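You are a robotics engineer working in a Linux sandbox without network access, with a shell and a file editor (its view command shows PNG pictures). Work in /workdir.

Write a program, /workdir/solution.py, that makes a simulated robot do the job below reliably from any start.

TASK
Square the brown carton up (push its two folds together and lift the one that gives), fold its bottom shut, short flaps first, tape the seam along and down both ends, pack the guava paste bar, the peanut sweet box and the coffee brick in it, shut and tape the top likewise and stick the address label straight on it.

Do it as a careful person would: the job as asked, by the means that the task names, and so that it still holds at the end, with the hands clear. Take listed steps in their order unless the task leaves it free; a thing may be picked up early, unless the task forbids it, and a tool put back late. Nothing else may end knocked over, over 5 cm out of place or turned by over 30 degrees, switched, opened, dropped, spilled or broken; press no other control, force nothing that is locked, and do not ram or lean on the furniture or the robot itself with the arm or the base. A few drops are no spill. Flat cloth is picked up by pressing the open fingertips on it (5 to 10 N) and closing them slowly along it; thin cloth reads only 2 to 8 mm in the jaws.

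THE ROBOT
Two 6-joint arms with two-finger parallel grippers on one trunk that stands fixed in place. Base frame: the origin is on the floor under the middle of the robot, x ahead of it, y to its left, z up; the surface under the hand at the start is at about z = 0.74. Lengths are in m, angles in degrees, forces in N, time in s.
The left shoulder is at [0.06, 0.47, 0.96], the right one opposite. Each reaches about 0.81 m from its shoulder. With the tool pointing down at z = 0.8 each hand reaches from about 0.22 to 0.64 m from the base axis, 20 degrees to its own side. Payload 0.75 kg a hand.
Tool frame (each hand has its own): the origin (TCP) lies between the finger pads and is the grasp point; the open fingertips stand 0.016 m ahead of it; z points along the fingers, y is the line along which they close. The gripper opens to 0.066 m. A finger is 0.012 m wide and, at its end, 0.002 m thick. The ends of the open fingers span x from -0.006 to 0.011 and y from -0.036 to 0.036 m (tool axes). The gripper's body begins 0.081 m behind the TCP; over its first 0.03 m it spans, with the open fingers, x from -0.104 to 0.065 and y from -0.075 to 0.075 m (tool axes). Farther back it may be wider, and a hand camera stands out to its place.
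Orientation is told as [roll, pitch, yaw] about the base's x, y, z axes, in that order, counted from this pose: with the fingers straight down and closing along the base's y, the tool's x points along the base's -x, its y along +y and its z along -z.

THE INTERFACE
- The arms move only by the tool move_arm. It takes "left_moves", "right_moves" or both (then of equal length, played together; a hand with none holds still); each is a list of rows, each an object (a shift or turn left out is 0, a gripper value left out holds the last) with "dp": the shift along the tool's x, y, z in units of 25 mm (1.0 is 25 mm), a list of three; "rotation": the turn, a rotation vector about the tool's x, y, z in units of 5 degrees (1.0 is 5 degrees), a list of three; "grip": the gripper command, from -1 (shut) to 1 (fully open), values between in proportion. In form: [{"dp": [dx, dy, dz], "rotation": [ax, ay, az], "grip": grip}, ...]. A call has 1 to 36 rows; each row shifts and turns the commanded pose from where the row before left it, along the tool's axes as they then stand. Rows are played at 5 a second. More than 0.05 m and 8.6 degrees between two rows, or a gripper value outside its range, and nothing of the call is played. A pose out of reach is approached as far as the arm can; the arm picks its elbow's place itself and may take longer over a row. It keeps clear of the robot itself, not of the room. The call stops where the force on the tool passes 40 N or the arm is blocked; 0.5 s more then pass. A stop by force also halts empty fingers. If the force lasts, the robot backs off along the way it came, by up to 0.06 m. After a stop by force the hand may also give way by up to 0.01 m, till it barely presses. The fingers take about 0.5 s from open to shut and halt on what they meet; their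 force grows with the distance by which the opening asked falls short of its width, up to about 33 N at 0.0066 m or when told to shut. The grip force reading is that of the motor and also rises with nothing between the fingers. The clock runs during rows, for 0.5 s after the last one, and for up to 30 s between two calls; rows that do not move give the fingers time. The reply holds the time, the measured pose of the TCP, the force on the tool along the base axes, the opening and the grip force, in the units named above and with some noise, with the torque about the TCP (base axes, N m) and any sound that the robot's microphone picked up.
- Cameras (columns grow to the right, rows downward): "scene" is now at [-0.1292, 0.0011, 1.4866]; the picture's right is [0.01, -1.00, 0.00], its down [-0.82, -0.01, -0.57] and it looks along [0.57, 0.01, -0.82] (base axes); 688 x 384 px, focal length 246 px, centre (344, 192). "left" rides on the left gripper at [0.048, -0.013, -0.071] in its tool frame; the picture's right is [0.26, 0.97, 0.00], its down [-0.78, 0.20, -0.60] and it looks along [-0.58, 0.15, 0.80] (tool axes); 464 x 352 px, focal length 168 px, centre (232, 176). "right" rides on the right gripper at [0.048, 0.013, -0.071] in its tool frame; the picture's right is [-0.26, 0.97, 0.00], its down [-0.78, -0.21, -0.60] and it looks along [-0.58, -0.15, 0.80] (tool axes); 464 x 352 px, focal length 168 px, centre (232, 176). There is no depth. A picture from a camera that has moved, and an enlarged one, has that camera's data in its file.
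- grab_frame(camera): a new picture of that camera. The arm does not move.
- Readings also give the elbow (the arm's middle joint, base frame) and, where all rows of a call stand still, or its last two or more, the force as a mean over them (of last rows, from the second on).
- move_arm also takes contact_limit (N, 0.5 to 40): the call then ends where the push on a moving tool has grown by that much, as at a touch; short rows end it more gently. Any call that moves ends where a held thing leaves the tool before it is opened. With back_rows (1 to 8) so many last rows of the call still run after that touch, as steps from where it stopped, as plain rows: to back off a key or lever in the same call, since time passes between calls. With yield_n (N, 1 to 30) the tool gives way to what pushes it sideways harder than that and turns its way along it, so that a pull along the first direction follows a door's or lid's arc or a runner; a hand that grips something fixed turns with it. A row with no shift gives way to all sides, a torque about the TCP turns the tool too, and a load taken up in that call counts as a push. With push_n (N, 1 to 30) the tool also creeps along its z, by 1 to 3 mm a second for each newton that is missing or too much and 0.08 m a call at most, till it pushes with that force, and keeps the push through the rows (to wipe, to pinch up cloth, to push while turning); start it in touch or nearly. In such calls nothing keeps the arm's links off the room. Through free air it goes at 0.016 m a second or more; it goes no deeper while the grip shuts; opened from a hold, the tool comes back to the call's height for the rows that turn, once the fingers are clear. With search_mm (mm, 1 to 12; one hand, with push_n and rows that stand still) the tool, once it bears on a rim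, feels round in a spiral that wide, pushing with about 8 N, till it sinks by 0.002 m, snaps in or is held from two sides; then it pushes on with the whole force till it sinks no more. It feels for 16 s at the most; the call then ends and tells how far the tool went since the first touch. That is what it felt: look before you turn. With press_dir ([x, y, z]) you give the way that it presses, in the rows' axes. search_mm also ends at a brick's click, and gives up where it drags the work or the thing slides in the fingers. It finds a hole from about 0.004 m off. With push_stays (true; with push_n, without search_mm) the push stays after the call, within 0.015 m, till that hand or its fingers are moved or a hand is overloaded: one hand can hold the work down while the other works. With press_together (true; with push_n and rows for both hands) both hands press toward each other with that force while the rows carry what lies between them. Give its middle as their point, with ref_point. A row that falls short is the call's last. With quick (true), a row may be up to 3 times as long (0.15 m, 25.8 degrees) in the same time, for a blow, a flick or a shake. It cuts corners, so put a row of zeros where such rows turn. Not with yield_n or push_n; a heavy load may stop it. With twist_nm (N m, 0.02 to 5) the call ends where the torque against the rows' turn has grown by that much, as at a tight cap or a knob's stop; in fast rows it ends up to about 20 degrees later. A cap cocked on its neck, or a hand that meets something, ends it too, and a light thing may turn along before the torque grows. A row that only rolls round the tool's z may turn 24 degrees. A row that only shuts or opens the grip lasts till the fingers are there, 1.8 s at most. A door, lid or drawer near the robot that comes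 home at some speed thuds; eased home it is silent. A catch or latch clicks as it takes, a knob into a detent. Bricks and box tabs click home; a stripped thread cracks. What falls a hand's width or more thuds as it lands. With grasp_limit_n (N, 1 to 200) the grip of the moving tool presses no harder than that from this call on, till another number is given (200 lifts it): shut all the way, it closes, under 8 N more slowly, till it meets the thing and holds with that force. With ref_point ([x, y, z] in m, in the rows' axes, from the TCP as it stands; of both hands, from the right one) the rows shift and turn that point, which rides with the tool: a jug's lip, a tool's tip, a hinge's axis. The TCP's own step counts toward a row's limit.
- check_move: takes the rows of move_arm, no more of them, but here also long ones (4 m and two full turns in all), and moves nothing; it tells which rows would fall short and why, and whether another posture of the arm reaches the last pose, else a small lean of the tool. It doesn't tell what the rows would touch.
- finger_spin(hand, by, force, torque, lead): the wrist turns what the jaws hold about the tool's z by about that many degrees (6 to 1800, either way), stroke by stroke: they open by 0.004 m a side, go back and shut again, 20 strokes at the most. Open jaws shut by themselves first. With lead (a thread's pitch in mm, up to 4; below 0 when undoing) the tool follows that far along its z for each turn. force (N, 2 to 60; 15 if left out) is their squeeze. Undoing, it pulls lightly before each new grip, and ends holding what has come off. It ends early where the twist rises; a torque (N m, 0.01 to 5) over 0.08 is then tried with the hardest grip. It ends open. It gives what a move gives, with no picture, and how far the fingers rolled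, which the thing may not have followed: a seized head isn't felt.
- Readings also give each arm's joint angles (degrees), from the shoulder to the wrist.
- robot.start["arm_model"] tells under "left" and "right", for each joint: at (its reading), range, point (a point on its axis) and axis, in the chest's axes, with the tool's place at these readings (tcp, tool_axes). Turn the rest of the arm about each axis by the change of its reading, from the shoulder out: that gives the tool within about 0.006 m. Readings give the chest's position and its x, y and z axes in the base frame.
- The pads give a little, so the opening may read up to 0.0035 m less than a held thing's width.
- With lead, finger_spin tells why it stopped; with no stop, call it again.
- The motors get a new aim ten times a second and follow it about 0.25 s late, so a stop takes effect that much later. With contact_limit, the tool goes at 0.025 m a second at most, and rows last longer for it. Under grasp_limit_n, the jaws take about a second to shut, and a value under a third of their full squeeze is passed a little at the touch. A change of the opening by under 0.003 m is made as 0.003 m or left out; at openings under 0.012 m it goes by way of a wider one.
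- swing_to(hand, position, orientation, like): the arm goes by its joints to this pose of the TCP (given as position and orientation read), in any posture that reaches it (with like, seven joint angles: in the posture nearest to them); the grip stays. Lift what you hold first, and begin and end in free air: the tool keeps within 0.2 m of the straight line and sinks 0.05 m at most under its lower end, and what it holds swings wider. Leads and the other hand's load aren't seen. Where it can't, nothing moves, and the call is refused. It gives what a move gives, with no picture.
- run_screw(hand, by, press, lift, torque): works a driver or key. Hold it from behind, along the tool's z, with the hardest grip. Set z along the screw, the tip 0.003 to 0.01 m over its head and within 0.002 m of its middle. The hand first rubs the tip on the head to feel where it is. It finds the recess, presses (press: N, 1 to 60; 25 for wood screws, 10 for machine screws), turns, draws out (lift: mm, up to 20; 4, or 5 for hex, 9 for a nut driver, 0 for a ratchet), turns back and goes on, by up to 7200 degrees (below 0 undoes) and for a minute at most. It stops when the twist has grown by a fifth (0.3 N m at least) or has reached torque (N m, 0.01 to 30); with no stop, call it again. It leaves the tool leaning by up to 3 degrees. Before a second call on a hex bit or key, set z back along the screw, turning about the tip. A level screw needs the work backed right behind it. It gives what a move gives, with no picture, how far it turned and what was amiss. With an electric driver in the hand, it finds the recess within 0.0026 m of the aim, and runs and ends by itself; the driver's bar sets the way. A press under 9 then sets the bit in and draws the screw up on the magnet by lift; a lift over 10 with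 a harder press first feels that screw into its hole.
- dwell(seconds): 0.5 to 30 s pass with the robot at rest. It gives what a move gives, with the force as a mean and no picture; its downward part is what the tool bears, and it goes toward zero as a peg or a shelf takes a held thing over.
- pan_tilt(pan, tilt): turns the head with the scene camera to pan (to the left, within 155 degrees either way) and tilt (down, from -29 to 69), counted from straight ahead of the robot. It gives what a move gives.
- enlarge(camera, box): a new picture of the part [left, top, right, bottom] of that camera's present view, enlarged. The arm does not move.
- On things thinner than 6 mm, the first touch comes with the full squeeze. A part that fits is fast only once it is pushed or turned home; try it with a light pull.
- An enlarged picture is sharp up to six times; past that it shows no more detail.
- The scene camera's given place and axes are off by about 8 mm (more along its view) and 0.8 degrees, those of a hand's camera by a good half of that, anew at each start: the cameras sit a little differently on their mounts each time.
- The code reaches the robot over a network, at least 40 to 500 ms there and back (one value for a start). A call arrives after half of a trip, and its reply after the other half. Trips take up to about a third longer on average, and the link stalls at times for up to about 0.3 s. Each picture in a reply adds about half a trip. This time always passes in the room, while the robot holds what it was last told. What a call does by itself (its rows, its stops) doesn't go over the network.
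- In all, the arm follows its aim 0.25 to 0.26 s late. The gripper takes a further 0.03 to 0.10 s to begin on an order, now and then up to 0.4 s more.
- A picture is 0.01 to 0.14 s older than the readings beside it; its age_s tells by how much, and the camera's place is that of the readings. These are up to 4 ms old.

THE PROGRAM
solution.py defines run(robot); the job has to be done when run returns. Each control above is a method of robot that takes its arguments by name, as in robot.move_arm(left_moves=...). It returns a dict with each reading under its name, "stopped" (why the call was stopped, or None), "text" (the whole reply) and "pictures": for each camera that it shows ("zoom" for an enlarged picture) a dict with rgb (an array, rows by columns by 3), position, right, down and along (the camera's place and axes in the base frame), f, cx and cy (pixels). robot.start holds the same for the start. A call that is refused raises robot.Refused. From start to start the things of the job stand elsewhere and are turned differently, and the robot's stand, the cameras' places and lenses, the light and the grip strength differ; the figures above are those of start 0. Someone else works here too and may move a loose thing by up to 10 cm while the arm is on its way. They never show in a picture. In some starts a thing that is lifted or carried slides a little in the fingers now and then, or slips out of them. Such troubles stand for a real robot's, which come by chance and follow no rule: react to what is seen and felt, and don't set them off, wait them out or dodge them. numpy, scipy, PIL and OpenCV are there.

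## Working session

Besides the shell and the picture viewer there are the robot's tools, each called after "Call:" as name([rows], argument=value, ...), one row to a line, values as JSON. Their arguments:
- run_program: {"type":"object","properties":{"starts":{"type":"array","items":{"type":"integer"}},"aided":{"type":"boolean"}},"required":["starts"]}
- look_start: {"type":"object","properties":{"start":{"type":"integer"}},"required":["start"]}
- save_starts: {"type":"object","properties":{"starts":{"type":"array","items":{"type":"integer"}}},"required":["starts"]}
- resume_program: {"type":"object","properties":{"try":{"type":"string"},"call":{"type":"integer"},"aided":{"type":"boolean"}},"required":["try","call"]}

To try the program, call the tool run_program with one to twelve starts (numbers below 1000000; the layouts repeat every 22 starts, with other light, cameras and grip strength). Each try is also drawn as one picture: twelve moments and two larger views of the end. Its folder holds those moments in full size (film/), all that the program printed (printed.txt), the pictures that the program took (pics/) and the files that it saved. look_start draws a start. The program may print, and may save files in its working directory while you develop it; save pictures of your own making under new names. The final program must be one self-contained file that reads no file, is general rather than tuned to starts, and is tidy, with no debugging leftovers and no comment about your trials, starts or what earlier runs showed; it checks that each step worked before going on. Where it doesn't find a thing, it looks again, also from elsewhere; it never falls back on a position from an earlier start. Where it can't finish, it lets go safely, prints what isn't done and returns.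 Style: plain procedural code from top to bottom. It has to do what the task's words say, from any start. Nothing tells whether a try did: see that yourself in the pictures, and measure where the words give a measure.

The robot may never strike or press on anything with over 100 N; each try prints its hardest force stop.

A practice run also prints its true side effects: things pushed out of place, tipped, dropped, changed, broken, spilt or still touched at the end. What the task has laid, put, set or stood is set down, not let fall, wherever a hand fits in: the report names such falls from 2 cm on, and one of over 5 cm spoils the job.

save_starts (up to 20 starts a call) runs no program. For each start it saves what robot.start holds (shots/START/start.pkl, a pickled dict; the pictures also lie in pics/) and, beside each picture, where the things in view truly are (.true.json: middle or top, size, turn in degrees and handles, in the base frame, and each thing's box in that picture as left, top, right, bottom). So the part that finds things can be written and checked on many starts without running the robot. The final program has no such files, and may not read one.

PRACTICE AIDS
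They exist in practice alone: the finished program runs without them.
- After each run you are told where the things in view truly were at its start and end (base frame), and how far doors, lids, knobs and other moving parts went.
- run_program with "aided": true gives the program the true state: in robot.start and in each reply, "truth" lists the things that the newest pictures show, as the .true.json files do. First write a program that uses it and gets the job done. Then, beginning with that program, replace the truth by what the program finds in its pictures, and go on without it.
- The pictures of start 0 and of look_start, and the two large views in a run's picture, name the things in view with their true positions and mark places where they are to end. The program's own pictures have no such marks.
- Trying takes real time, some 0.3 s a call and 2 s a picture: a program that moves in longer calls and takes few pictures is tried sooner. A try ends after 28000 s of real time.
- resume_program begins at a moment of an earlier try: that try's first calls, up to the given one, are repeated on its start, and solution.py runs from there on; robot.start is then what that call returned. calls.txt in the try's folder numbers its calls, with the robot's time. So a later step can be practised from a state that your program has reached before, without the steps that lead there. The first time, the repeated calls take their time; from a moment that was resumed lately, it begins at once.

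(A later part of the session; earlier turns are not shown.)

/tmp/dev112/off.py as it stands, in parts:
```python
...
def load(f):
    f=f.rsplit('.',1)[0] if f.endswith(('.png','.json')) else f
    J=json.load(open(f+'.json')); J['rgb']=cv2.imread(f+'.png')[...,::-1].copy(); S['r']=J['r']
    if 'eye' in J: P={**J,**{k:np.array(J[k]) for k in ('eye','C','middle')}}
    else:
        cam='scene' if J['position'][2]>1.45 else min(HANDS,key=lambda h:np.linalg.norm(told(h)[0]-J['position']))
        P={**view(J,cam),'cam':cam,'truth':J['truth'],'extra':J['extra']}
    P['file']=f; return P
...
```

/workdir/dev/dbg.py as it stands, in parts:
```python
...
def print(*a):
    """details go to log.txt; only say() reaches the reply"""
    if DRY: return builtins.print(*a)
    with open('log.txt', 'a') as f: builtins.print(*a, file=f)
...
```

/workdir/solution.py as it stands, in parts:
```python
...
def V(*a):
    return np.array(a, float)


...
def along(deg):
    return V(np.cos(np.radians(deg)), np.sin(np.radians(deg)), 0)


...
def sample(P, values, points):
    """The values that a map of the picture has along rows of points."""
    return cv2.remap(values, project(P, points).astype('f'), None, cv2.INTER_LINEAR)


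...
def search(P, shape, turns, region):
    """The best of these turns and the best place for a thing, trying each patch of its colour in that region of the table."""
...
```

View /tmp/m.png

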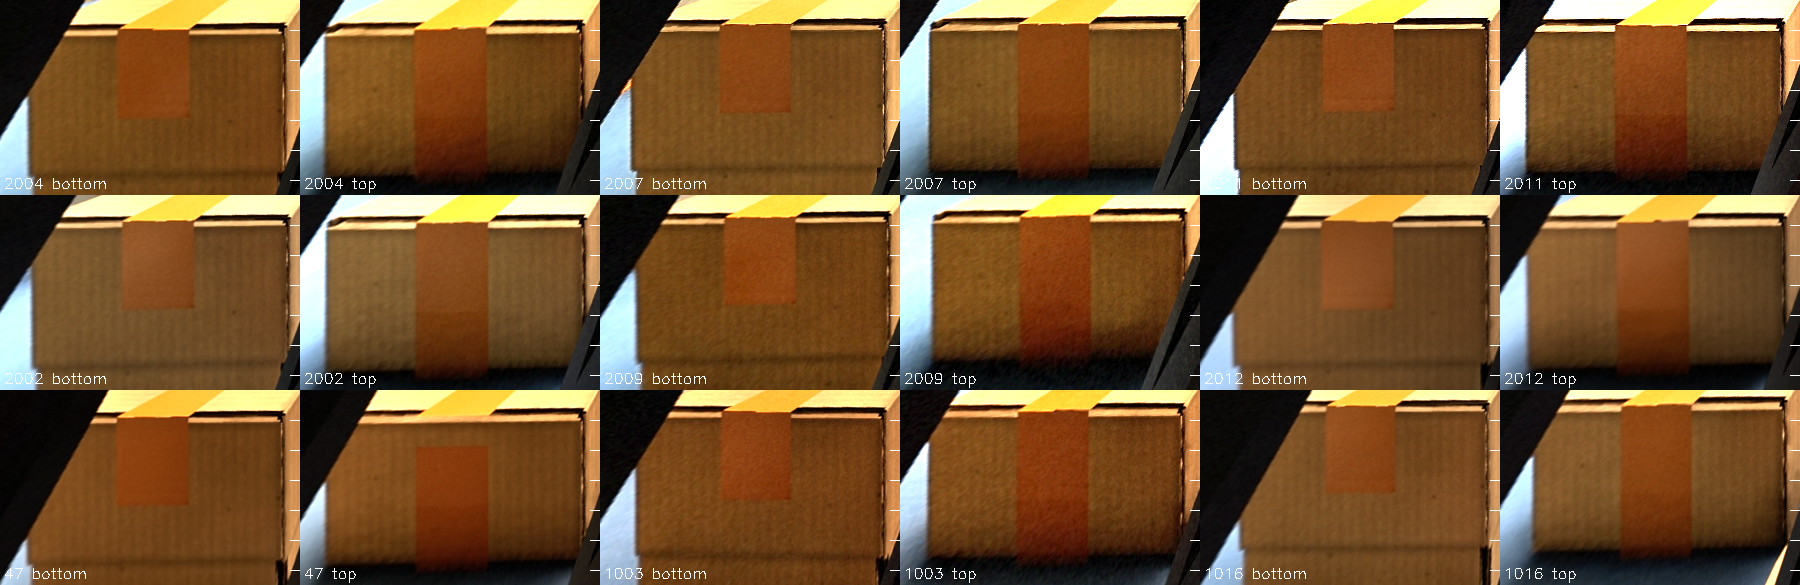

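View /tmp/a.png

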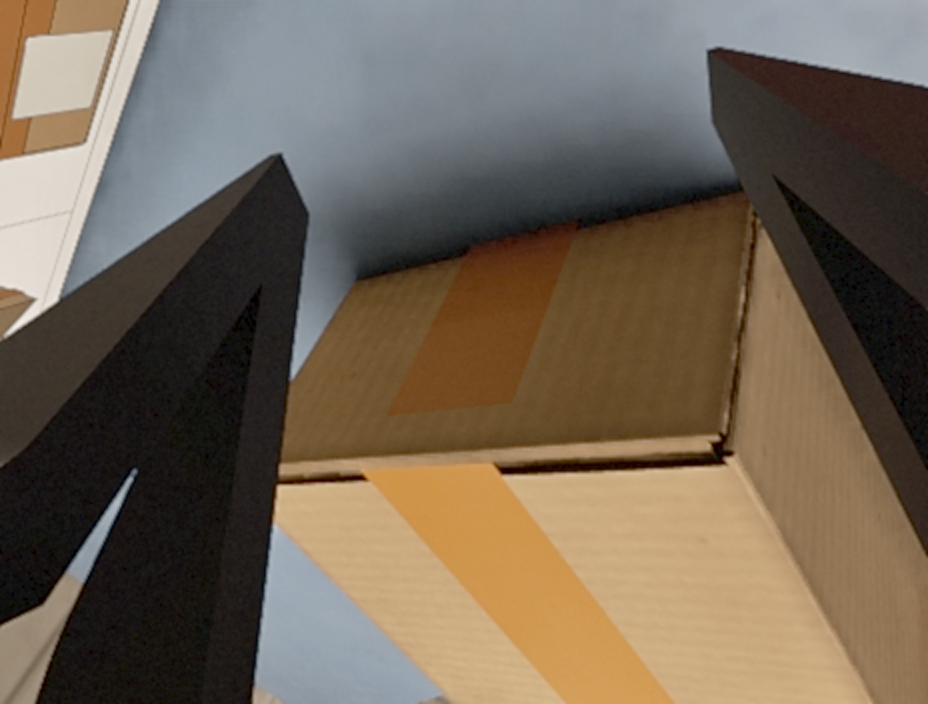

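```bash
cd /workdir/dev; cat k83.py; cat dbg.py; cat lg.sh; for s in 47 1003 1016 1001; do echo == $s; grep -n "roll" ../runs/145_start$s/log.txt | head -12 | cut -c1-200; done
```

```text
import re,glob,sys
for f in sorted(sum([glob.glob(f'../runs/{r}_start*/log.txt') for r in sys.argv[1:]],[])):
    for blk in re.split(r'\n(?=held )',open(f).read())[1:]:
        blk=blk.split('\nSTEP')[0]; L=[l for l in blk.split('\n') if l.startswith('   roll')]
        def rows(p): return [l for l in L if re.match(r'   roll '+p,l)]
        def true(p,k=-1):
            r=rows(p); m=r and re.search(r'true (\S+)',r[k]); return m[1] if m else '-'
        rip=lambda p:''.join('r' if 'rip' in l else '.' for l in rows(p))
        w=lambda p:re.search(r' w(\S+)',rows(p)[-1])[1]
        print(f.split('/')[2][9:].ljust(4),'far',rip('-126,-53').ljust(2),w('-126,-53'),'top',true('-92,12'),true(r'1[012]\d,12,'),'air',true('152,'),'near',rip(r'130,-([012]?\d),56'),true(r'130,-([012]?\d),56'),rip(r'130,-[345]\d,56'),true(r'130,-[345]\d,56'),'cut',''.join('s' if 'snap' in l else '.' for l in rows('128,')))
import json
np.set_printoptions(precision=4, suppress=True, linewidth=200)
T = {}
HEARD=[]
def heard():
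    h=','.join(HEARD); HEARD.clear(); return h and 'HEARD '+h
def note(r):
    S['calls'] = S.get('calls', -1) + 1
    if r.get('heard'): HEARD.append(r['heard'])
    for t in r.get('truth', []): T[t['name'].replace('brown carton ', '')] = dict(t, at=S['r']['clock'])
DRY=False
def expect(f):
    if not f(): raise SystemExit('expect')
def said(why):
    if 'reach' in why: print([(k,v) for k,v in S['r'].items() if 'reach' in k])
    print('  stop:', re.sub(r'stopped in |the force on the tool |; the commanded.*| by as much as was asked|\(the readings.*?\)', '', why))
def check_reach(h, pose, q):
    if margin(h, pose, q) < -3 and S.get('warned') != S['r']['clock']: print('  !reach', h, pose[0], q.round()); S['warned'] = S['r']['clock']
def tell(*a): print('  ',*[np.round(x,3) if isinstance(x,(np.ndarray,tuple)) else x for x in a])
def snap(name, p=(0.42, 0.0, 0.85), span=0.8, cam='scene'):
    if DRY: return
    if cam not in S['whole']: picture(cam)
    P = picture(cam) if (span is None or cam!='scene' and span==0.8) else close_up(V(*p), span, cam)
    keep(name, P); return P
def preset(k):
    """calibration of start 4 or 5, for resumed experiments"""
    o,m=CAL[k]
    for h in HANDS: S['offset'][h]=V(*o[h]); adopt(h)
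    for c in m: S['mount'][c]=V(*m[c])
    for c in m: picture(c)
CAL={4: ({'left': [0.9154, -0.2947, 0.1355, -1.8893, 1.3519, -1.3371], 'right': [-1.4699, -0.3031, -0.0953, 4.6031, 1.4582, 2.4503]}, {'left': [-0.0002, 0.0022, 0.0013, 0.2342, 0.349, -0.196], 'right': [0.0002, 0.0013, -0.0007, 0.2928, 0.0021, -0.0226], 'scene': [-0.0048, 0.0002, 0.019, 0.4811, -0.6196, -0.0441]}), 5: ({'left': [1.4463, -0.2844, 0.251, -2.6118, 0.3499, 1.3432], 'right': [-1.1647, 0.1252, -0.3412, 4.1278, -0.6461, -2.4669]}, {'left': [-0.0045, -0.0026, -0.007, 0.1322, -0.0987, 0.0588], 'right': [0.0012, -0.0038, -0.0025, 0.2167, -0.1618, -0.024], 'scene': [0.0064, -0.0045, -0.0021, 0.257, -0.6133, -0.7371]})}
def plain(v):
    if isinstance(v, dict): return {k: plain(x) for k, x in v.items()}
    if isinstance(v, (list, tuple)): return [plain(x) for x in v]
    return v.tolist() if isinstance(v, (np.ndarray, np.generic)) else v
def keep(name, P, **extra):
    if DRY: return
    S['n'] = S.get('n', 0) + 1
    cv2.imwrite('s%02d_%s.png' % (S['n'], name), P['rgb'][..., ::-1])
    json.dump(plain({k: v for k, v in P.items() if k not in ('rgb','maps')} | {'truth': T, 'extra': extra, 'cal': [S['offset'],S['mount']], 'r': {k: v for k, v in S['r'].items() if k.startswith(('left', 'right', 'clock'))}}), open('s%02d_%s.json' % (S['n'], name), 'w'))
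def sh(tag, *hs, a=False):
    t = ' '.join('|%s %s lag %s F%s' % (h[0], ' '.join('%.0f' % (1000*x) for x in now(h)[0]), ','.join('%.0f' % (1000*x) for x in lag(h)), ','.join('%.0f' % x for x in force(h))) + (' w%.1f' % (1000*width(h)) if 0.001 < width(h) < 0.064 else '') for h in hs)
    print('%s %.0fs %s %s %s' % (tag, S['r']['clock'], t, angles() if a else '', heard()))
def angles():
    if not T: return ''
    return ' '.join('%s=%.0f' % (''.join(w[0] for w in k.split()), t['now']) for k, t in sorted(T.items(), key=lambda kv: kv[0].split()[::-1]) if 'now' in t and t['at'] == S['r']['clock'] and abs(t['now']) > 2.5 and abs(t['now']-90) > 1.1 and k not in ('back wall','right wall')) + ''.join(' %s%s %s' % (k[:2], [round(1000*x) for x in T[k].get('top', T[k].get('centre'))], T[k].get('yaw','')) for k in ([k for k in ('inside','brown carton','back wall') if k in T and T[k]['at'] == S['r']['clock']][:1]))

import builtins, traceback
def print(*a):
    """details go to log.txt; only say() reaches the reply"""
    if DRY: return builtins.print(*a)
    with open('log.txt', 'a') as f: builtins.print(*a, file=f)
def say(*a):
    print(*a)
    if not DRY: builtins.print(*a)
def seen(P, shape, guess, x, camera, visible, coloured, spilt, trust=0):
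    parts = shape(*x); name = parts[-1][0].replace(' ','') + str(len(parts)); im = P['rgb'].copy()
    print('   %s %s %s %s moved %s vis %.2f col %.2f spilt %.2f' % ('seen stays' if trust else 'seen', name, camera, np.round(x * (1000, 1000, 1, 1)[:len(x)]).astype(int), np.round((x - guess) * (1000, 1000, 1, 1)[:len(x)]).astype(int), visible, coloured, spilt))
    if coloured < 0.9 or visible < 0.5 or trust and camera in HANDS:
        keep(('poor_' if coloured < 0.9 or visible < 0.5 else 'stays_') + name, P, guess=guess, x=x, outline=[[c, p] for c, p in parts])
def where(e):
    return ' '.join('%s:%d' % (f.name, f.lineno) for f in traceback.extract_tb(e.__traceback__) if f.name not in ('attempt', 'play', 'move', 'go', 'require', 'run', 'main', 'do_steps'))
def failed(step, trouble):
    say('TROUBLE #%d %.0fs %s | %s' % (S['calls'], S['r']['clock'], str(trouble)[:150], where(trouble))); sh('at', *HANDS); snap('trouble')
    S['troubles'] = S.get('troubles', 0) + 1
    if S['troubles'] >= GIVE_UP and 'moved while' not in str(trouble): raise SystemExit('trouble')
GIVE_UP = 12
def calibrated(sightings):
    print('sightings', len(sightings), 'CAL', plain([{k: v.round(4) for k, v in S[n].items()} for n in ('offset', 'mount')]))
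def fitted(pictures, parts):
    if DRY: return
    for P in pictures:
        im=P['rgb'].copy()
        for m in paint(P, parts).values(): cv2.drawContours(im, cv2.findContours(m, cv2.RETR_LIST, cv2.CHAIN_APPROX_NONE)[0], -1, (0, 255, 0), 1)
        keep('fit', {**P, 'rgb': im})
def rolled(w, m, yaw, rim, h=None):
    if DRY: return
    B = np.stack([along(yaw + 90), along(yaw), Z], 1); p, R = now('right'); f = lambda v: ','.join('%.0f' % x for x in v)
    print('   roll %.0f,%.0f,%.0f at %s F %s w%.1f %s' % (1000 * w[0], 1000 * w[1], w[2], f(1000 * (p + R @ S['gun'][0] - m - (rim + 0.002) * Z) @ B), f(force('right') @ B), 1000 * width('right'), heard()))
def do_steps(first, last=99):
    for k, (what, step, *args) in list(enumerate(STEPS))[first:last + 1]:
        print('STEP %d #%d %.0fs %s %s' % (k, S['calls'], S['r']['clock'], what, plain([S[k] for k in ('carton','rim','short','near','far','gun place') if k in S]))); S['step'] = k
        attempt(step, *args)
    say('ALL DONE %.0fs' % S['r']['clock'])
def recall(run):
    """calibration from an earlier run's log, for resumed experiments"""
    CAL['x'] = eval(run); preset('x')
def run(robot):
    begin(robot)
    try: main(robot)
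    except BaseException as e:
        say('ABORT step', S.get('step'), repr(e), '' if isinstance(e, SystemExit) else where(e))
def gun_truth():
    for cam in ('scene','right','left'):
        take(S['robot'].grab_frame(camera=cam)); t=T.get('red tape gun')
        if t and t['at']==S['r']['clock']: break
    else: print('  gun unseen')
    c=V(*t['centre'])
    if t['tilt']<2: return c, rot(Z,t['yaw'])
    G0=now('right')[1]@S['gun'][1]
    def res(v):
        G=Rot.from_rotvec(v).as_matrix()@G0
        return np.r_[(G@V(-0.0954,-0.0173,0)-(V(*t['handles'][0])-c))/0.001,(np.degrees(np.arccos(G[2,2]))-t['tilt'])/0.5,(np.degrees(v)@G0[:,0])/0.3]
    return c, Rot.from_rotvec(least_squares(res,np.zeros(3)).x).as_matrix()@G0
def box_now():
    t=T['brown carton']; ts=[T[k] for k in ('left wall','right wall','back wall') if k in T]
    if T['left wall']['at']==T.get('right wall',{'at':0})['at']>t['at']:
        a=[T[k] for k in ('left wall','right wall')]; m=(V(*a[0]['centre'])+V(*a[1]['centre']))/2; return V(m[0],m[1],TABLE), wrap(heading(V(*a[0]['centre'])-m)-90-45,180)+45
    o=max(ts,key=lambda v:v['at']); yaw=wrap(t['yaw']+90-45,180)+45; c=V(*t['centre']); n=along(yaw)*np.sign((V(*o['centre'])-c)@along(yaw))
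    return V(*(c+0.0867*n)[:2],TABLE), yaw
def gs(w,m,yaw,rim,h0=None):
    r0=S['r']; gs1(w,m,yaw,rim); S['r']={**S['r'],'heard':r0.get('heard','')}
def gs1(w,m,yaw,rim):
    """true roller in the box's axes; twist of the gun in the grip about its own handle, pivot and roller axes"""
    h=heard(); c,G=gun_truth(); mt,yt=box_now(); B=np.stack([along(yaw+90),along(yaw),Z],1); p,R=now('right'); f=lambda v:','.join('%.0f'%x for x in v)
    r=(c+G@ROLLER-mt-(rim+0.002)*Z)@np.stack([along(yt+90),along(yt),Z],1)
    print('   roll %.0f,%.0f,%.0f fk %s true %s psi%.0f axis %s twist %s F %s w%.1f box %s %s'%(1000*w[0],1000*w[1],w[2],f(1000*(p+R@S['gun'][0]-m-(rim+0.002)*Z)@B),f(1000*r),np.degrees(np.arctan2(-G[:,0]@B[:,0],-G[2,0])),f(np.degrees(V(G[:,2]@along(yt+90),G[2,2]))),f(rotvec(S['gun'][1].T@R.T@G)),f(force('right')@B),1000*width('right'),f([*(1000*(mt-m)@B)[:2],yt-yaw]),h))
def views(tag,m,yaw,rim):
    if DRY: return
    c,G=gun_truth(); box=box_now(); p,R=now('right'); ex=dict(gun=[c,G],box=box,seen=[m,yaw],hand=[p,R],held=S['gun'],rim=rim)
    keep(tag+'_scene',close_up(m+(rim+0.04)*Z-0.06*along(yaw+90),0.5),**ex)
    for h in HANDS: keep(tag+'_'+h,picture(h),**ex)
def force(h): return V(*S['r'][h + '_force'])
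def sighted(m, yaw, rim):
    if DRY or not T: return
    c,G=gun_truth(); box=box_now(); P=close_up(roller()+0.03*along(yaw+90),0.25)
    keep('roller',P,gun=[c,G],box=box,seen=[m,yaw],fk=roller(),rim=rim); gs((0.06,0.012,0),m,yaw,rim)
#!/bin/bash
# lg.sh run start first [last]: log of these steps, without the routine sightings
awk -v a="$3" -v b="${4:-99}" '/^STEP/{k=$2} k>=a&&k<=b' /workdir/runs/$1_start$2/log.txt | grep -v '^sightings' | grep -vE 'seen.*moved \[ *-?[0-3] +-?[0-3] +-?[0-2]( +-?[0-2])?\] vis (0.[6-9]|1).*col (0.9|1)' | sed 's/  */ /g' | cut -c1-${W:-170}
== 47
80:   roll -180,-62,3 at -176,-189,-70 F 0,-0,-2 w21.8 
81:   roll -126,-53,9 at -111,5,-51 F -10,13,-1 w23.0 
82:   roll -126,-53,9 at -106,6,-50 F -9,8,-4 w23.4 
83:   roll -126,-33,9 at -103,7,-25 F -3,-3,-9 w23.4 HEARD rip
84:   roll -126,-12,9 at -103,7,-4 F 1,-11,-10 w23.4 
85:   roll -126,-12,9 at -101,7,-3 F -1,-11,-9 w23.4 HEARD rip
86:   roll -130,20,9 at -126,9,24 F 4,-11,-11 w21.8 HEARD rip
87:   roll -95,24,0 at -96,7,26 F 7,-13,-12 w21.8 
88:   roll -92,12,0 fk -89,10,17 true -95,3,11 psi2 axis -2,0 twist 0,-2,1 F -7,10,12 w21.8 box 4,-1,-1 HEARD rip
89:   roll -74,12,0 at -74,9,16 F -7,9,11 w21.8 HEARD rip
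90:   roll -56,12,0 at -55,9,16 F -5,9,11 w21.8 HEARD rip
91:   roll -38,12,0 at -37,10,16 F -5,9,10 w21.8 
== 1003
86:   roll -180,-62,3 at -174,-192,-68 F 0,-0,-3 w21.8 
87:   roll -126,-53,9 at -122,1,-51 F -11,14,-2 w22.1 
88:   roll -126,-53,9 at -111,3,-51 F -10,6,-5 w22.9 
89:   roll -126,-33,9 at -109,4,-27 F -4,-3,-10 w23.2 HEARD rip
90:   roll -126,-12,9 at -109,4,-6 F -2,-7,-7 w23.2 HEARD rip
91:   roll -130,20,9 at -126,8,24 F 5,-12,-12 w21.8 
92:   roll -95,24,0 at -95,6,25 F 7,-13,-12 w21.8 
93:   roll -92,12,0 fk -88,9,17 true -94,7,11 psi2 axis -1,-1 twist -0,-1,1 F -2,3,7 w21.8 box 10,-3,-0 HEARD rip
94:   roll -74,12,0 at -73,9,17 F -6,9,13 w21.8 HEARD rip
95:   roll -56,12,0 at -53,9,16 F -5,8,10 w21.8 HEARD rip
96:   roll -38,12,0 at -35,9,16 F -5,10,10 w21.8 HEARD rip
97:   roll -20,12,0 at -17,9,16 F -3,7,11 w21.8 
== 1016
85:   roll -180,-62,3 at -185,-192,-71 F -1,-1,-2 w21.8 
86:   roll -126,-53,9 at -120,3,-52 F -9,14,-2 w21.8 
87:   roll -126,-53,9 at -106,6,-51 F -10,13,-2 w23.3 
88:   roll -126,-33,9 at -106,7,-25 F -2,-3,-9 w23.3 HEARD rip
89:   roll -126,-12,9 at -106,7,-3 F 1,-12,-11 w23.3 HEARD rip
90:   roll -130,20,9 at -129,7,24 F 5,-12,-12 w21.8 
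91:   roll -95,24,0 at -96,7,26 F 5,-12,-11 w21.8 
92:   roll -92,12,0 fk -88,9,15 true -94,5,12 psi-0 axis -0,-0 twist -0,-2,-1 F -6,11,10 w21.8 box 1,-1,-1 HEARD rip
93:   roll -74,12,0 at -72,9,15 F -4,9,11 w21.8 HEARD rip
94:   roll -56,12,0 at -54,9,15 F -6,9,11 w21.8 HEARD rip
95:   roll -38,12,0 at -37,8,15 F -4,8,10 w21.8 
96:   roll -38,12,0 at -37,8,14 F -4,9,12 w21.8 
== 1001
92:   roll -180,-62,3 at -176,-194,-78 F 1,-0,-2 w21.6 
93:   roll -126,-53,9 at -124,6,-45 F -12,15,-1 w22.0 HEARD rip
94:   roll -126,-33,9 at -121,6,-22 F -3,-4,-9 w22.0 HEARD rip
95:   roll -126,-12,9 at -113,11,6 F 1,-11,-8 w22.0 HEARD rip
96:   roll -130,20,9 at -128,10,32 F -1,4,0 w21.6 
97:   roll -95,24,0 at -97,8,24 F 5,-7,-8 w21.6 
98:   roll -92,12,0 fk -88,12,11 true -94,4,11 psi1 axis -2,0 twist 0,-2,1 F -1,2,5 w21.6 box 1,-5,-2 HEARD rip
99:   roll -74,12,0 at -75,12,11 F -6,9,12 w21.6 HEARD rip
100:   roll -56,12,0 at -56,12,10 F -5,9,11 w21.6 
101:   roll -56,12,0 at -56,12,10 F -5,8,12 w21.6 
102:   roll -56,12,0 at -56,13,10 F -4,7,13 w21.6 
103:   roll -38,12,0 at -38,13,10 F -2,-0,6 w21.6 HEARD rip
```

```bash
cd /workdir/dev; grep -n "def sample" -A12 ../solution.py; grep -n "def project" -A8 ../solution.py; grep -n "def view" -A14 ../solution.py; grep -n "^def learn" -A50 ../solution.py | head -70
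```

```text
434:def sample(P, values, points):
435-    """The values that a map of the picture has along rows of points."""
436-    return cv2.remap(values, project(P, points).astype('f'), None, cv2.INTER_LINEAR)
437-
438-
439-def picture(camera):
440-    P = view(take(S['robot'].grab_frame(camera=camera))['pictures'][camera], camera)
441-    S['whole'][camera] = P, now(camera) if camera in HANDS else None
442-    return P
443-
444-
445-def close_up(point, span, camera='scene'):
446-    """An enlarged picture of what lies round a point, about `span` metres wide."""
419:def project(P, points):
420-    d = (points - P['eye']) @ P['C']
421-    return P['middle'] + P['f'] * d[..., :2] / np.maximum(d[..., 2:], 0.01)
422-
423-
424-def rays(P, pixels):
425-    return np.insert((pixels - P['middle']) / P['f'], 2, 1, axis=-1) @ P['C'].T
426-
427-
413:def view(P, camera):
414-    q = read_joints(camera) - S['offset'][camera] if camera in HANDS else None
415-    return posed({'rgb': np.ascontiguousarray(P['rgb']), 'f': P['f'], 'middle': V(P['cx'], P['cy']) - 0.5,
416-                  'told': (camera, q, V(*P['position']), np.stack([P['right'], P['down'], P['along']], 1))}, S['offset'], S['mount'])
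417-
418-
419-def project(P, points):
420-    d = (points - P['eye']) @ P['C']
421-    return P['middle'] + P['f'] * d[..., :2] / np.maximum(d[..., 2:], 0.01)
422-
423-
424-def rays(P, pixels):
425-    return np.insert((pixels - P['middle']) / P['f'], 2, 1, axis=-1) @ P['C'].T
426-
427-
369:def learn(*hands):
370-    """In free air: learn by how much the joints miss their aim, and allow for it from now on."""
371-    for h in hands:
372-        p, R = now(h)
373-        if h in S['drifted']:
374-            S['drifted'].discard(h)
375-            S['cmd'][h], p = (S['cmd'][h][0] - lag(h), S['cmd'][h][1]), S['goal'][h][0]
376-        miss = S['q'][h] - joints(h, (p, R), S['q'][h])
377-        if abs(S['q'][h][4]) < 15:
378-            miss[5], miss[3] = miss[5] + miss[3], 0
379-        S['bias'][h] = np.clip(S['bias'][h] + miss, -5, 5)
380-
381-
382-def arrive(*hands, within=0.003):
383-    """In free air: make good what the hands still miss of their aim."""
384-    for _ in range(3):
385-        if max(np.linalg.norm(lag(h)) for h in hands) < within:
386-            return
387-        learn(*hands)
388-        move(**{h: S['goal'][h] for h in hands}, hold=1)
389-
390-
391-def require(condition, complaint):
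392-    if not condition:
393-        raise Trouble(complaint)
394-
395-
396-def lag(h):
397-    """From where the hand is to where it should be."""
398-    return S['goal'][h][0] - now(h)[0]
399-
400-
401-# ---------------------------------------------------------------- cameras
402-
403-def posed(P, offset, mount):
404-    """The picture with its camera's true place and axes, given the joints' offsets and the cameras' seats on their mounts."""
405-    camera, q, eye, C = P['told']
406-    eye, C = eye + C @ mount[camera][:3], C @ turned(mount[camera][3:])
407-    if camera in HANDS:
408-        (p, R), (true_p, true_R) = forward(camera, q), forward(camera, q + offset[camera])
409-        eye, C = true_p + true_R @ R.T @ (eye - p), true_R @ R.T @ C
410-    return {**P, 'eye': eye, 'C': C}
411-
412-
413-def view(P, camera):
414-    q = read_joints(camera) - S['offset'][camera] if camera in HANDS else None
415-    return posed({'rgb': np.ascontiguousarray(P['rgb']), 'f': P['f'], 'middle': V(P['cx'], P['cy']) - 0.5,
416-                  'told': (camera, q, V(*P['position']), np.stack([P['right'], P['down'], P['along']], 1))}, S['offset'], S['mount'])
417-
418-
419-def project(P, points):
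```

```bash
cd /workdir/dev; cat res.sh; cat mk.sh; cat all.py; cat sub.py; cat final.py; grep -n "^STEP" ../runs/145_start47/log.txt | cut -c1-200; W=150 ./lg.sh 145 47 12 12 | grep roll | head -14
```

```text
#!/bin/bash
# res.sh 'python body' run:start:step ... : build a solution that resumes at the beginning of those steps
cd /workdir/dev; body="$1"; shift
python3 - "$body" "$@" > e_res.py <<'P'
import sys,re
print('RES=[')
for a in sys.argv[2:]:
    run,start,step=a.split(':'); log=open(f'../runs/{run}_start{start}/log.txt').read()
    cal=re.findall(r'CAL (.*)',log)[-1]; m=re.findall(r'STEP %s #(\d+) (\d+)s[^\[\n]*(\[.*\])?'%step,log)[0]
    print('(%s,%s,%r,%s),'%(m[1],step,cal,m[2])); print(f'{run}_start{start} call {m[0]} ({m[1]} s)',file=sys.stderr)
print(''']
def main(robot):
    t,step,cal,c=min(RES,key=lambda r:abs(r[0]-S['r']['clock'])); recall(cal); print('sightings CAL',cal); S['calls']=int(CALL) if 'CALL' in globals() else 0
    S.update(zip(('carton','rim','short','near','far','gun place'),[np.array(v) if isinstance(v,list) else v for v in c]))''')
print('    '+sys.argv[1].replace('\n','\n    '))
P
./mk.sh $EXTRA e_res.py
#!/bin/bash
# mk.sh eN.py : all parts + dev hooks + experiment -> ../solution.py
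cd /workdir/dev; cat core.py cam.py see.py cal.py things.py sq.py turn.py flap.py tape.py pack.py label.py job.py dbg.py "$@" > ../solution.py; python3 -m py_compile ../solution.py
def main(robot):
    do_steps(0)
def sub(f,a,b,n=1):
    s=open(f).read(); assert s.count(a)>=1,(f,a); open(f,'w').write(s.replace(a,b) if n==0 else s.replace(a,b,n))
def cut(f,a,b,new):
    """replace from a up to (not including) b; b None = end of file"""
    s=open(f).read(); i=s.index(a); j=len(s) if b is None else s.index(b,i+1); open(f,'w').write(s[:i]+new+s[j:])
"""parts -> tidy ../solution.py (dev hooks stripped)"""
import re, ast, sys, builtins, symtable
PARTS='core cam see cal things sq turn flap tape pack label job'.split()
HOOK=r"(?:sh|snap|tell|seen|keep|rolled|sighted|fitted|calibrated)"
HEAD='''"""Square a flat carton up, shut and tape its bottom, pack three wares in it, shut and tape its top, and label it.

Lengths are in metres, angles in degrees and forces in newtons, all in the robot's base frame unless told otherwise.
A pose is a pair (position, axes). S holds what is known about the arms and the state of the work.
Each step checks its result and raises Trouble if it failed; it is then begun again from a fresh look.
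"""
'''
out=[]
for line in ''.join(open(p+'.py').read() for p in PARTS).split('\n'):
    if re.match(r"\s*(note|said|check_reach|failed)\(", line): continue
    m=re.search(r"; (?:e>0.04 and |x is None or )?"+HOOK+r"\(", line)
    if m: line=line[:m.start()]
    out.append(line)
src=HEAD+'\n'.join(out)
src=src.replace("        except Trouble as trouble:\n            withdraw()","        except Trouble:\n            withdraw()")
open('../solution.py','w').write(src)
# scan: unused names
tree=ast.parse(src)
loads=lambda n:{x.id for x in ast.walk(n) if isinstance(x,ast.Name) and isinstance(x.ctx,ast.Load)}
stores=lambda n:{x.id for x in ast.walk(n) if isinstance(x,ast.Name) and isinstance(x.ctx,ast.Store)}|{x.arg for x in ast.walk(n) if isinstance(x,ast.arg)}|{x.name for x in ast.walk(n) if isinstance(x,(ast.FunctionDef,ast.ClassDef,ast.ExceptHandler)) and x.name}|{(a.asname or a.name) for x in ast.walk(n) if isinstance(x,(ast.Import,ast.ImportFrom)) for a in x.names}
tops=set()
for n in tree.body: tops|={n.name} if isinstance(n,(ast.FunctionDef,ast.ClassDef)) else stores(n)
print('unused', sorted(tops-loads(tree)))
for n in tree.body:
    if isinstance(n,ast.FunctionDef):
        u=stores(n)-loads(n)-{n.name,'_'}; m=loads(n)-stores(n)-tops-set(dir(builtins))
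        if u or m: print(n.name,'unused',u,'undefined',m)
print('semicolons',[i+1 for i,l in enumerate(src.split('\n')) if '; ' in l and '"""' not in l and '#' not in l])
print(len(src.split('\n')),'lines, longest',max(map(len,src.split('\n'))))
1:STEP 0 #0 0s calibrating []
3:STEP 1 #38 58s squaring the carton up []
36:STEP 2 #90 118s standing it on end []
45:STEP 3 #107 147s folding the bottom short flaps [[0.4194943752795948, -5.463712563825581e-06, 0.5459772828071474], 0.187, 0, 0, 0]
50:STEP 4 #124 180s folding the bottom long flaps [[0.4198448009318912, -0.00017823146787879717, 0.36294192074511356], 0.187, 80, 0, 0]
65:STEP 5 #162 241s taping the bottom [[0.39981846194707504, -0.03806186627784562, 60.560578199511696], 0.187, 80, 52, 52]
121:STEP 6 #260 374s turning the carton over [[0.39625445573438833, -0.035401347346058036, 60.62930183241434], 0.187, 90, 90, 90, [0.5602746643672845, -0.3028404151734686, 4.133490547411792]]
131:STEP 7 #283 413s packing the guava paste bar [[0.423536766095788, -0.001967100435174149, 0.46830211394066545], 0.1025, 0, 0, 0, [0.5602746643672845, -0.3028404151734686, 4.133490547411792]]
143:STEP 8 #313 450s packing the peanut sweet box [[0.4232871726367861, -0.002230631876541889, -0.13020093623440354], 0.1025, 0, 0, 0, [0.5602746643672845, -0.3028404151734686, 4.133490547411792]]
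155:STEP 9 #341 484s packing the coffee brick [[0.42362567783271476, -0.0017188739779446266, -0.04293444259871049], 0.1025, 0, 0, 0, [0.5602746643672845, -0.3028404151734686, 4.133490547411792]]
167:STEP 10 #370 517s folding the top short flaps [[0.42330554634681683, -0.002240431769977353, -0.14881351688112882], 0.1025, 0, 0, 0, [0.5602746643672845, -0.3028404151734686, 4.133490547411792]]
172:STEP 11 #389 548s folding the top long flaps [[0.4235704160807755, -0.002084251945727499, -0.3678598310990864], 0.1025, 80, 0, 0, [0.5602746643672845, -0.3028404151734686, 4.133490547411792]]
197:STEP 12 #445 640s taping the top [[0.40976468657300097, -0.04108707185666431, 61.55851872345269], 0.1025, 80, 52, 52, [0.5602746643672845, -0.3028404151734686, 4.133490547411792]]
251:STEP 13 #541 769s laying the label on [[0.4104296520468489, -0.040812315265693115, 62.006659726966824], 0.1025, 90, 90, 90, [0.5602746643672845, -0.3028404151734686, 4.133490547411792]]
266:STEP 14 #600 847s pressing the label down [[0.43505636902557987, -0.04107297758924583, 67.25638536501239], 0.1025, 90, 90, 90, [0.5602746643672845, -0.3028404151734686, 4.133490547411792]]
 roll -180,23,3 at -180,-189,15 F -0,-0,-1 w21.8 
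 roll -126,-53,9 at -115,1,-56 F -8,9,-8 w23.0 
 roll -126,-53,9 at -110,4,-55 F -14,13,-5 w23.7 HEARD rip
 roll -126,-33,9 at -107,4,-34 F -5,1,-10 w23.7 HEARD snap, rip
 roll -126,-12,9 at -107,4,-14 F -6,3,-9 w23.7 HEARD rip
 roll -130,20,9 at -128,5,17 F -0,0,-8 w21.8 
 roll -95,24,0 at -96,4,28 F 8,-12,-9 w21.8 
 roll -92,12,0 fk -93,9,16 true -95,0,12 psi1 axis -1,1 twist -0,-2,1 F -7,7,9 w21.8 box 2,-0,-1 HEARD rip
 roll -74,12,0 at -74,8,16 F -6,8,9 w21.8 HEARD rip
 roll -56,12,0 at -56,9,16 F -5,6,10 w21.8 HEARD rip
 roll -38,12,0 at -38,9,17 F -6,8,9 w21.8 HEARD rip
 roll -20,12,0 at -20,9,16 F -5,9,9 w21.8 
 roll -20,12,0 at -20,9,16 F -5,7,10 w21.8 
 roll -20,12,0 at -20,10,16 F -4,6,11 w21.8 
```

```bash
cd /workdir/dev; cat > k85.py <<'EOF'
import re,glob,sys
for f in sorted(sum([glob.glob(f'../runs/{r}_start*/log.txt') for r in sys.argv[1:]],[])):
    for blk in re.split(r'\n(?=held )',open(f).read())[1:]:
        L=[l for l in blk.split('\nSTEP')[0].split('\n') if l.startswith('   roll')][1:]
        out=[]
        for l in L:
            if l.startswith('   roll -95'): break
            m=re.match(r'   roll -\d+,(\S+),\d+ (?:at|fk) (-?\d+),\S+,(\S+)(?: true (\S+) psi(\S+))?',l)
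            out.append('%s:%s/%s%s%s%s'%(m[1],m[2],m[3],' T'+m[4]+'p'+m[5] if m[4] else '',' S' if 'snap' in l else '',' R' if 'rip' in l else ''))
        print(f.split('/')[2].replace('_start',':').ljust(9),re.search(r' w(\S+)',L[1])[1],' | '.join(out))
EOF
python3 k85.py 145; cat > k86.py <<'EOF'
import sys, glob, pickle, numpy as np, cv2
sys.path.insert(0, 'old/f146')
import solution as s
np.set_printoptions(precision=2, suppress=True, linewidth=200)
for f in sorted(glob.glob('../runs/%s_start*/**/far*.pkl' % sys.argv[1], recursive=True)):
    P, m, yaw, rim = pickle.load(open(f, 'rb'))
    t, n = s.along(yaw + 90), s.along(yaw)
    line = s.V(*[m - 0.1235 * t + (rim + 0.002 - z) * s.Z for z in (0.006, 0.012, 0.03, 0.05, 0.075)])
    im = cv2.GaussianBlur(P['rgb'].astype('f') / 255, (0, 0), 1)
    out = []
    for a in (cv2.cvtColor(im, cv2.COLOR_RGB2HSV)[..., 1], np.log((im[..., 0] + .01) / (im[..., 1] + .01))):
        l, c, r = s.sample(P, a, s.V(*[line + d * n for d in (-0.045, 0, 0.045)])); out.append(c - np.maximum(l, r))
    print(f.split('/')[2][9:].ljust(5), f.split('/')[-1].ljust(10), *out)
EOF
python3 k86.py 147
```

```text
145:1001  22.0 -53:-124/-45 R | -33:-121/-22 R | -12:-113/6 R | 20:-128/32
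145:1001  22.0 -53:-125/-56 R | -33:-123/-36 S R | -12:-123/-14 R | 20:-128/15 R
145:1002  22.0 -53:-123/-49 R | -33:-120/-26 R | -12:-119/-1 R | 20:-126/29 R
145:1002  22.3 -53:-124/-54 R | -33:-120/-33 S R | -12:-120/-13 R | 20:-128/19
145:1003  22.9 -53:-122/-51 | -53:-111/-51 | -33:-109/-27 R | -12:-109/-6 R | 20:-126/24
145:1003  22.1 -53:-124/-58 R | -33:-121/-37 S R | -12:-119/-17 R | 20:-129/13 R
145:1004  21.8 -53:-118/-50 R | -33:-115/-25 R | -12:-114/-3 R | 20:-126/27
145:1004  21.8 -53:-122/-53 R | -33:-119/-32 S R | -12:-118/-10 R | 20:-127/21
145:1012  23.8 -53:-117/-52 | -53:-104/-51 R | -33:-103/-22 R | -12:-103/-2 R | 20:-126/28
145:1012  23.1 -53:-119/-73 R | -33:-113/-51 S R | -12:-112/-30 R | 20:-129/6
145:1013  22.0 -53:-124/-49 R | -33:-118/-27 R | -12:-114/-3 R | 20:-126/25
145:1013  22.4 -53:-125/-54 R | -33:-123/-33 S R | -12:-124/-12 R | 20:-128/20 R
145:1014  22.2 -53:-126/-49 R | -33:-122/-27 R | -12:-116/4 R | 20:-128/26
145:1014  22.0 -53:-128/-48 R | -33:-125/-28 R | -12:-125/-8 R | 20:-129/25
145:1015  23.1 -53:-114/-44 R | -33:-109/-21 | -33:-106/-20 R | -12:-101/4 R | 20:-126/31
145:1015  23.5 -53:-116/-56 R | -33:-114/-35 S R | -12:-113/-15 R | 20:-124/16
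145:1016  23.3 -53:-120/-52 | -53:-106/-51 | -33:-106/-25 R | -12:-106/-3 R | 20:-129/24
145:1016  22.6 -53:-121/-67 R | -33:-117/-47 S R | -12:-117/-26 R | 20:-130/4
145:47    23.4 -53:-111/-51 | -53:-106/-50 | -33:-103/-25 R | -12:-103/-4 | -12:-101/-3 R | 20:-126/24 R
145:47    23.7 -53:-115/-56 | -53:-110/-55 R | -33:-107/-34 S R | -12:-107/-14 R | 20:-128/17
145:58    21.8 -53:-124/-51 R | -33:-118/-24 R | -12:-116/-2 R | 20:-130/26 R
145:58    22.1 -53:-123/-52 R | -33:-121/-32 S R | -12:-120/-10 R | 20:-126/25
145:61    22.2 -53:-125/-44 R | -33:-121/-23 R | -12:-117/1 R | 20:-127/27
145:61    22.6 -53:-127/-59 R | -33:-124/-39 S R | -12:-124/-17 R | 20:-127/14 R
1003  far12.pkl  [0.1  0.07 0.07 0.09 0.08] [0.25 0.24 0.26 0.27 0.43]
1003  far5.pkl   [ 0.02  0.    0.01  0.07 -0.02] [0.09 0.11 0.17 0.16 0.  ]
1016  far12.pkl  [0.14 0.12 0.16 0.19 0.17] [0.23 0.21 0.26 0.29 0.36]
1016  far5.pkl   [ 0.05  0.04  0.08  0.02 -0.01] [ 0.14  0.15  0.16  0.05 -0.03]
2002  far12.pkl  [0.11 0.12 0.12 0.17 0.24] [0.2  0.19 0.21 0.26 0.36]
2002  far5.pkl   [ 0.03  0.04  0.06  0.06 -0.  ] [ 0.12  0.12  0.13  0.16 -0.  ]
2004  far12.pkl  [0.03 0.02 0.05 0.08 0.12] [0.14 0.18 0.22 0.29 0.36]
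2004  far5.pkl   [ 0.04  0.09  0.09  0.06 -0.02] [ 0.19  0.21  0.21  0.18 -0.05]
2007  far12.pkl  [0.14 0.12 0.13 0.15 0.16] [0.27 0.25 0.26 0.29 0.37]
2007  far5.pkl   [0.1  0.08 0.09 0.08 0.01] [0.21 0.22 0.22 0.18 0.  ]
2009  far12.pkl  [0.07 0.08 0.11 0.08 0.08] [0.25 0.2  0.29 0.33 0.46]
2009  far5.pkl   [0.04 0.06 0.03 0.07 0.  ] [ 0.18  0.18  0.15  0.19 -0.01]
2011  far12.pkl  [0.04 0.04 0.08 0.13 0.1 ] [0.16 0.16 0.21 0.28 0.41]
2011  far5.pkl   [ 0.03  0.05  0.03  0.02 -0.  ] [ 0.11  0.17  0.17  0.12 -0.02]
2012  far12.pkl  [0.07 0.08 0.12 0.16 0.22] [0.17 0.17 0.2  0.26 0.35]
2012  far5.pkl   [ 0.1   0.08  0.03  0.03 -0.01] [ 0.16  0.16  0.13  0.12 -0.01]
47    far12.pkl  [-0.   -0.03  0.11  0.11  0.12] [-0.   -0.02  0.29  0.28  0.4 ]
47    far5.pkl   [0.08 0.08 0.1  0.13 0.01] [0.2  0.2  0.23 0.25 0.01]
```

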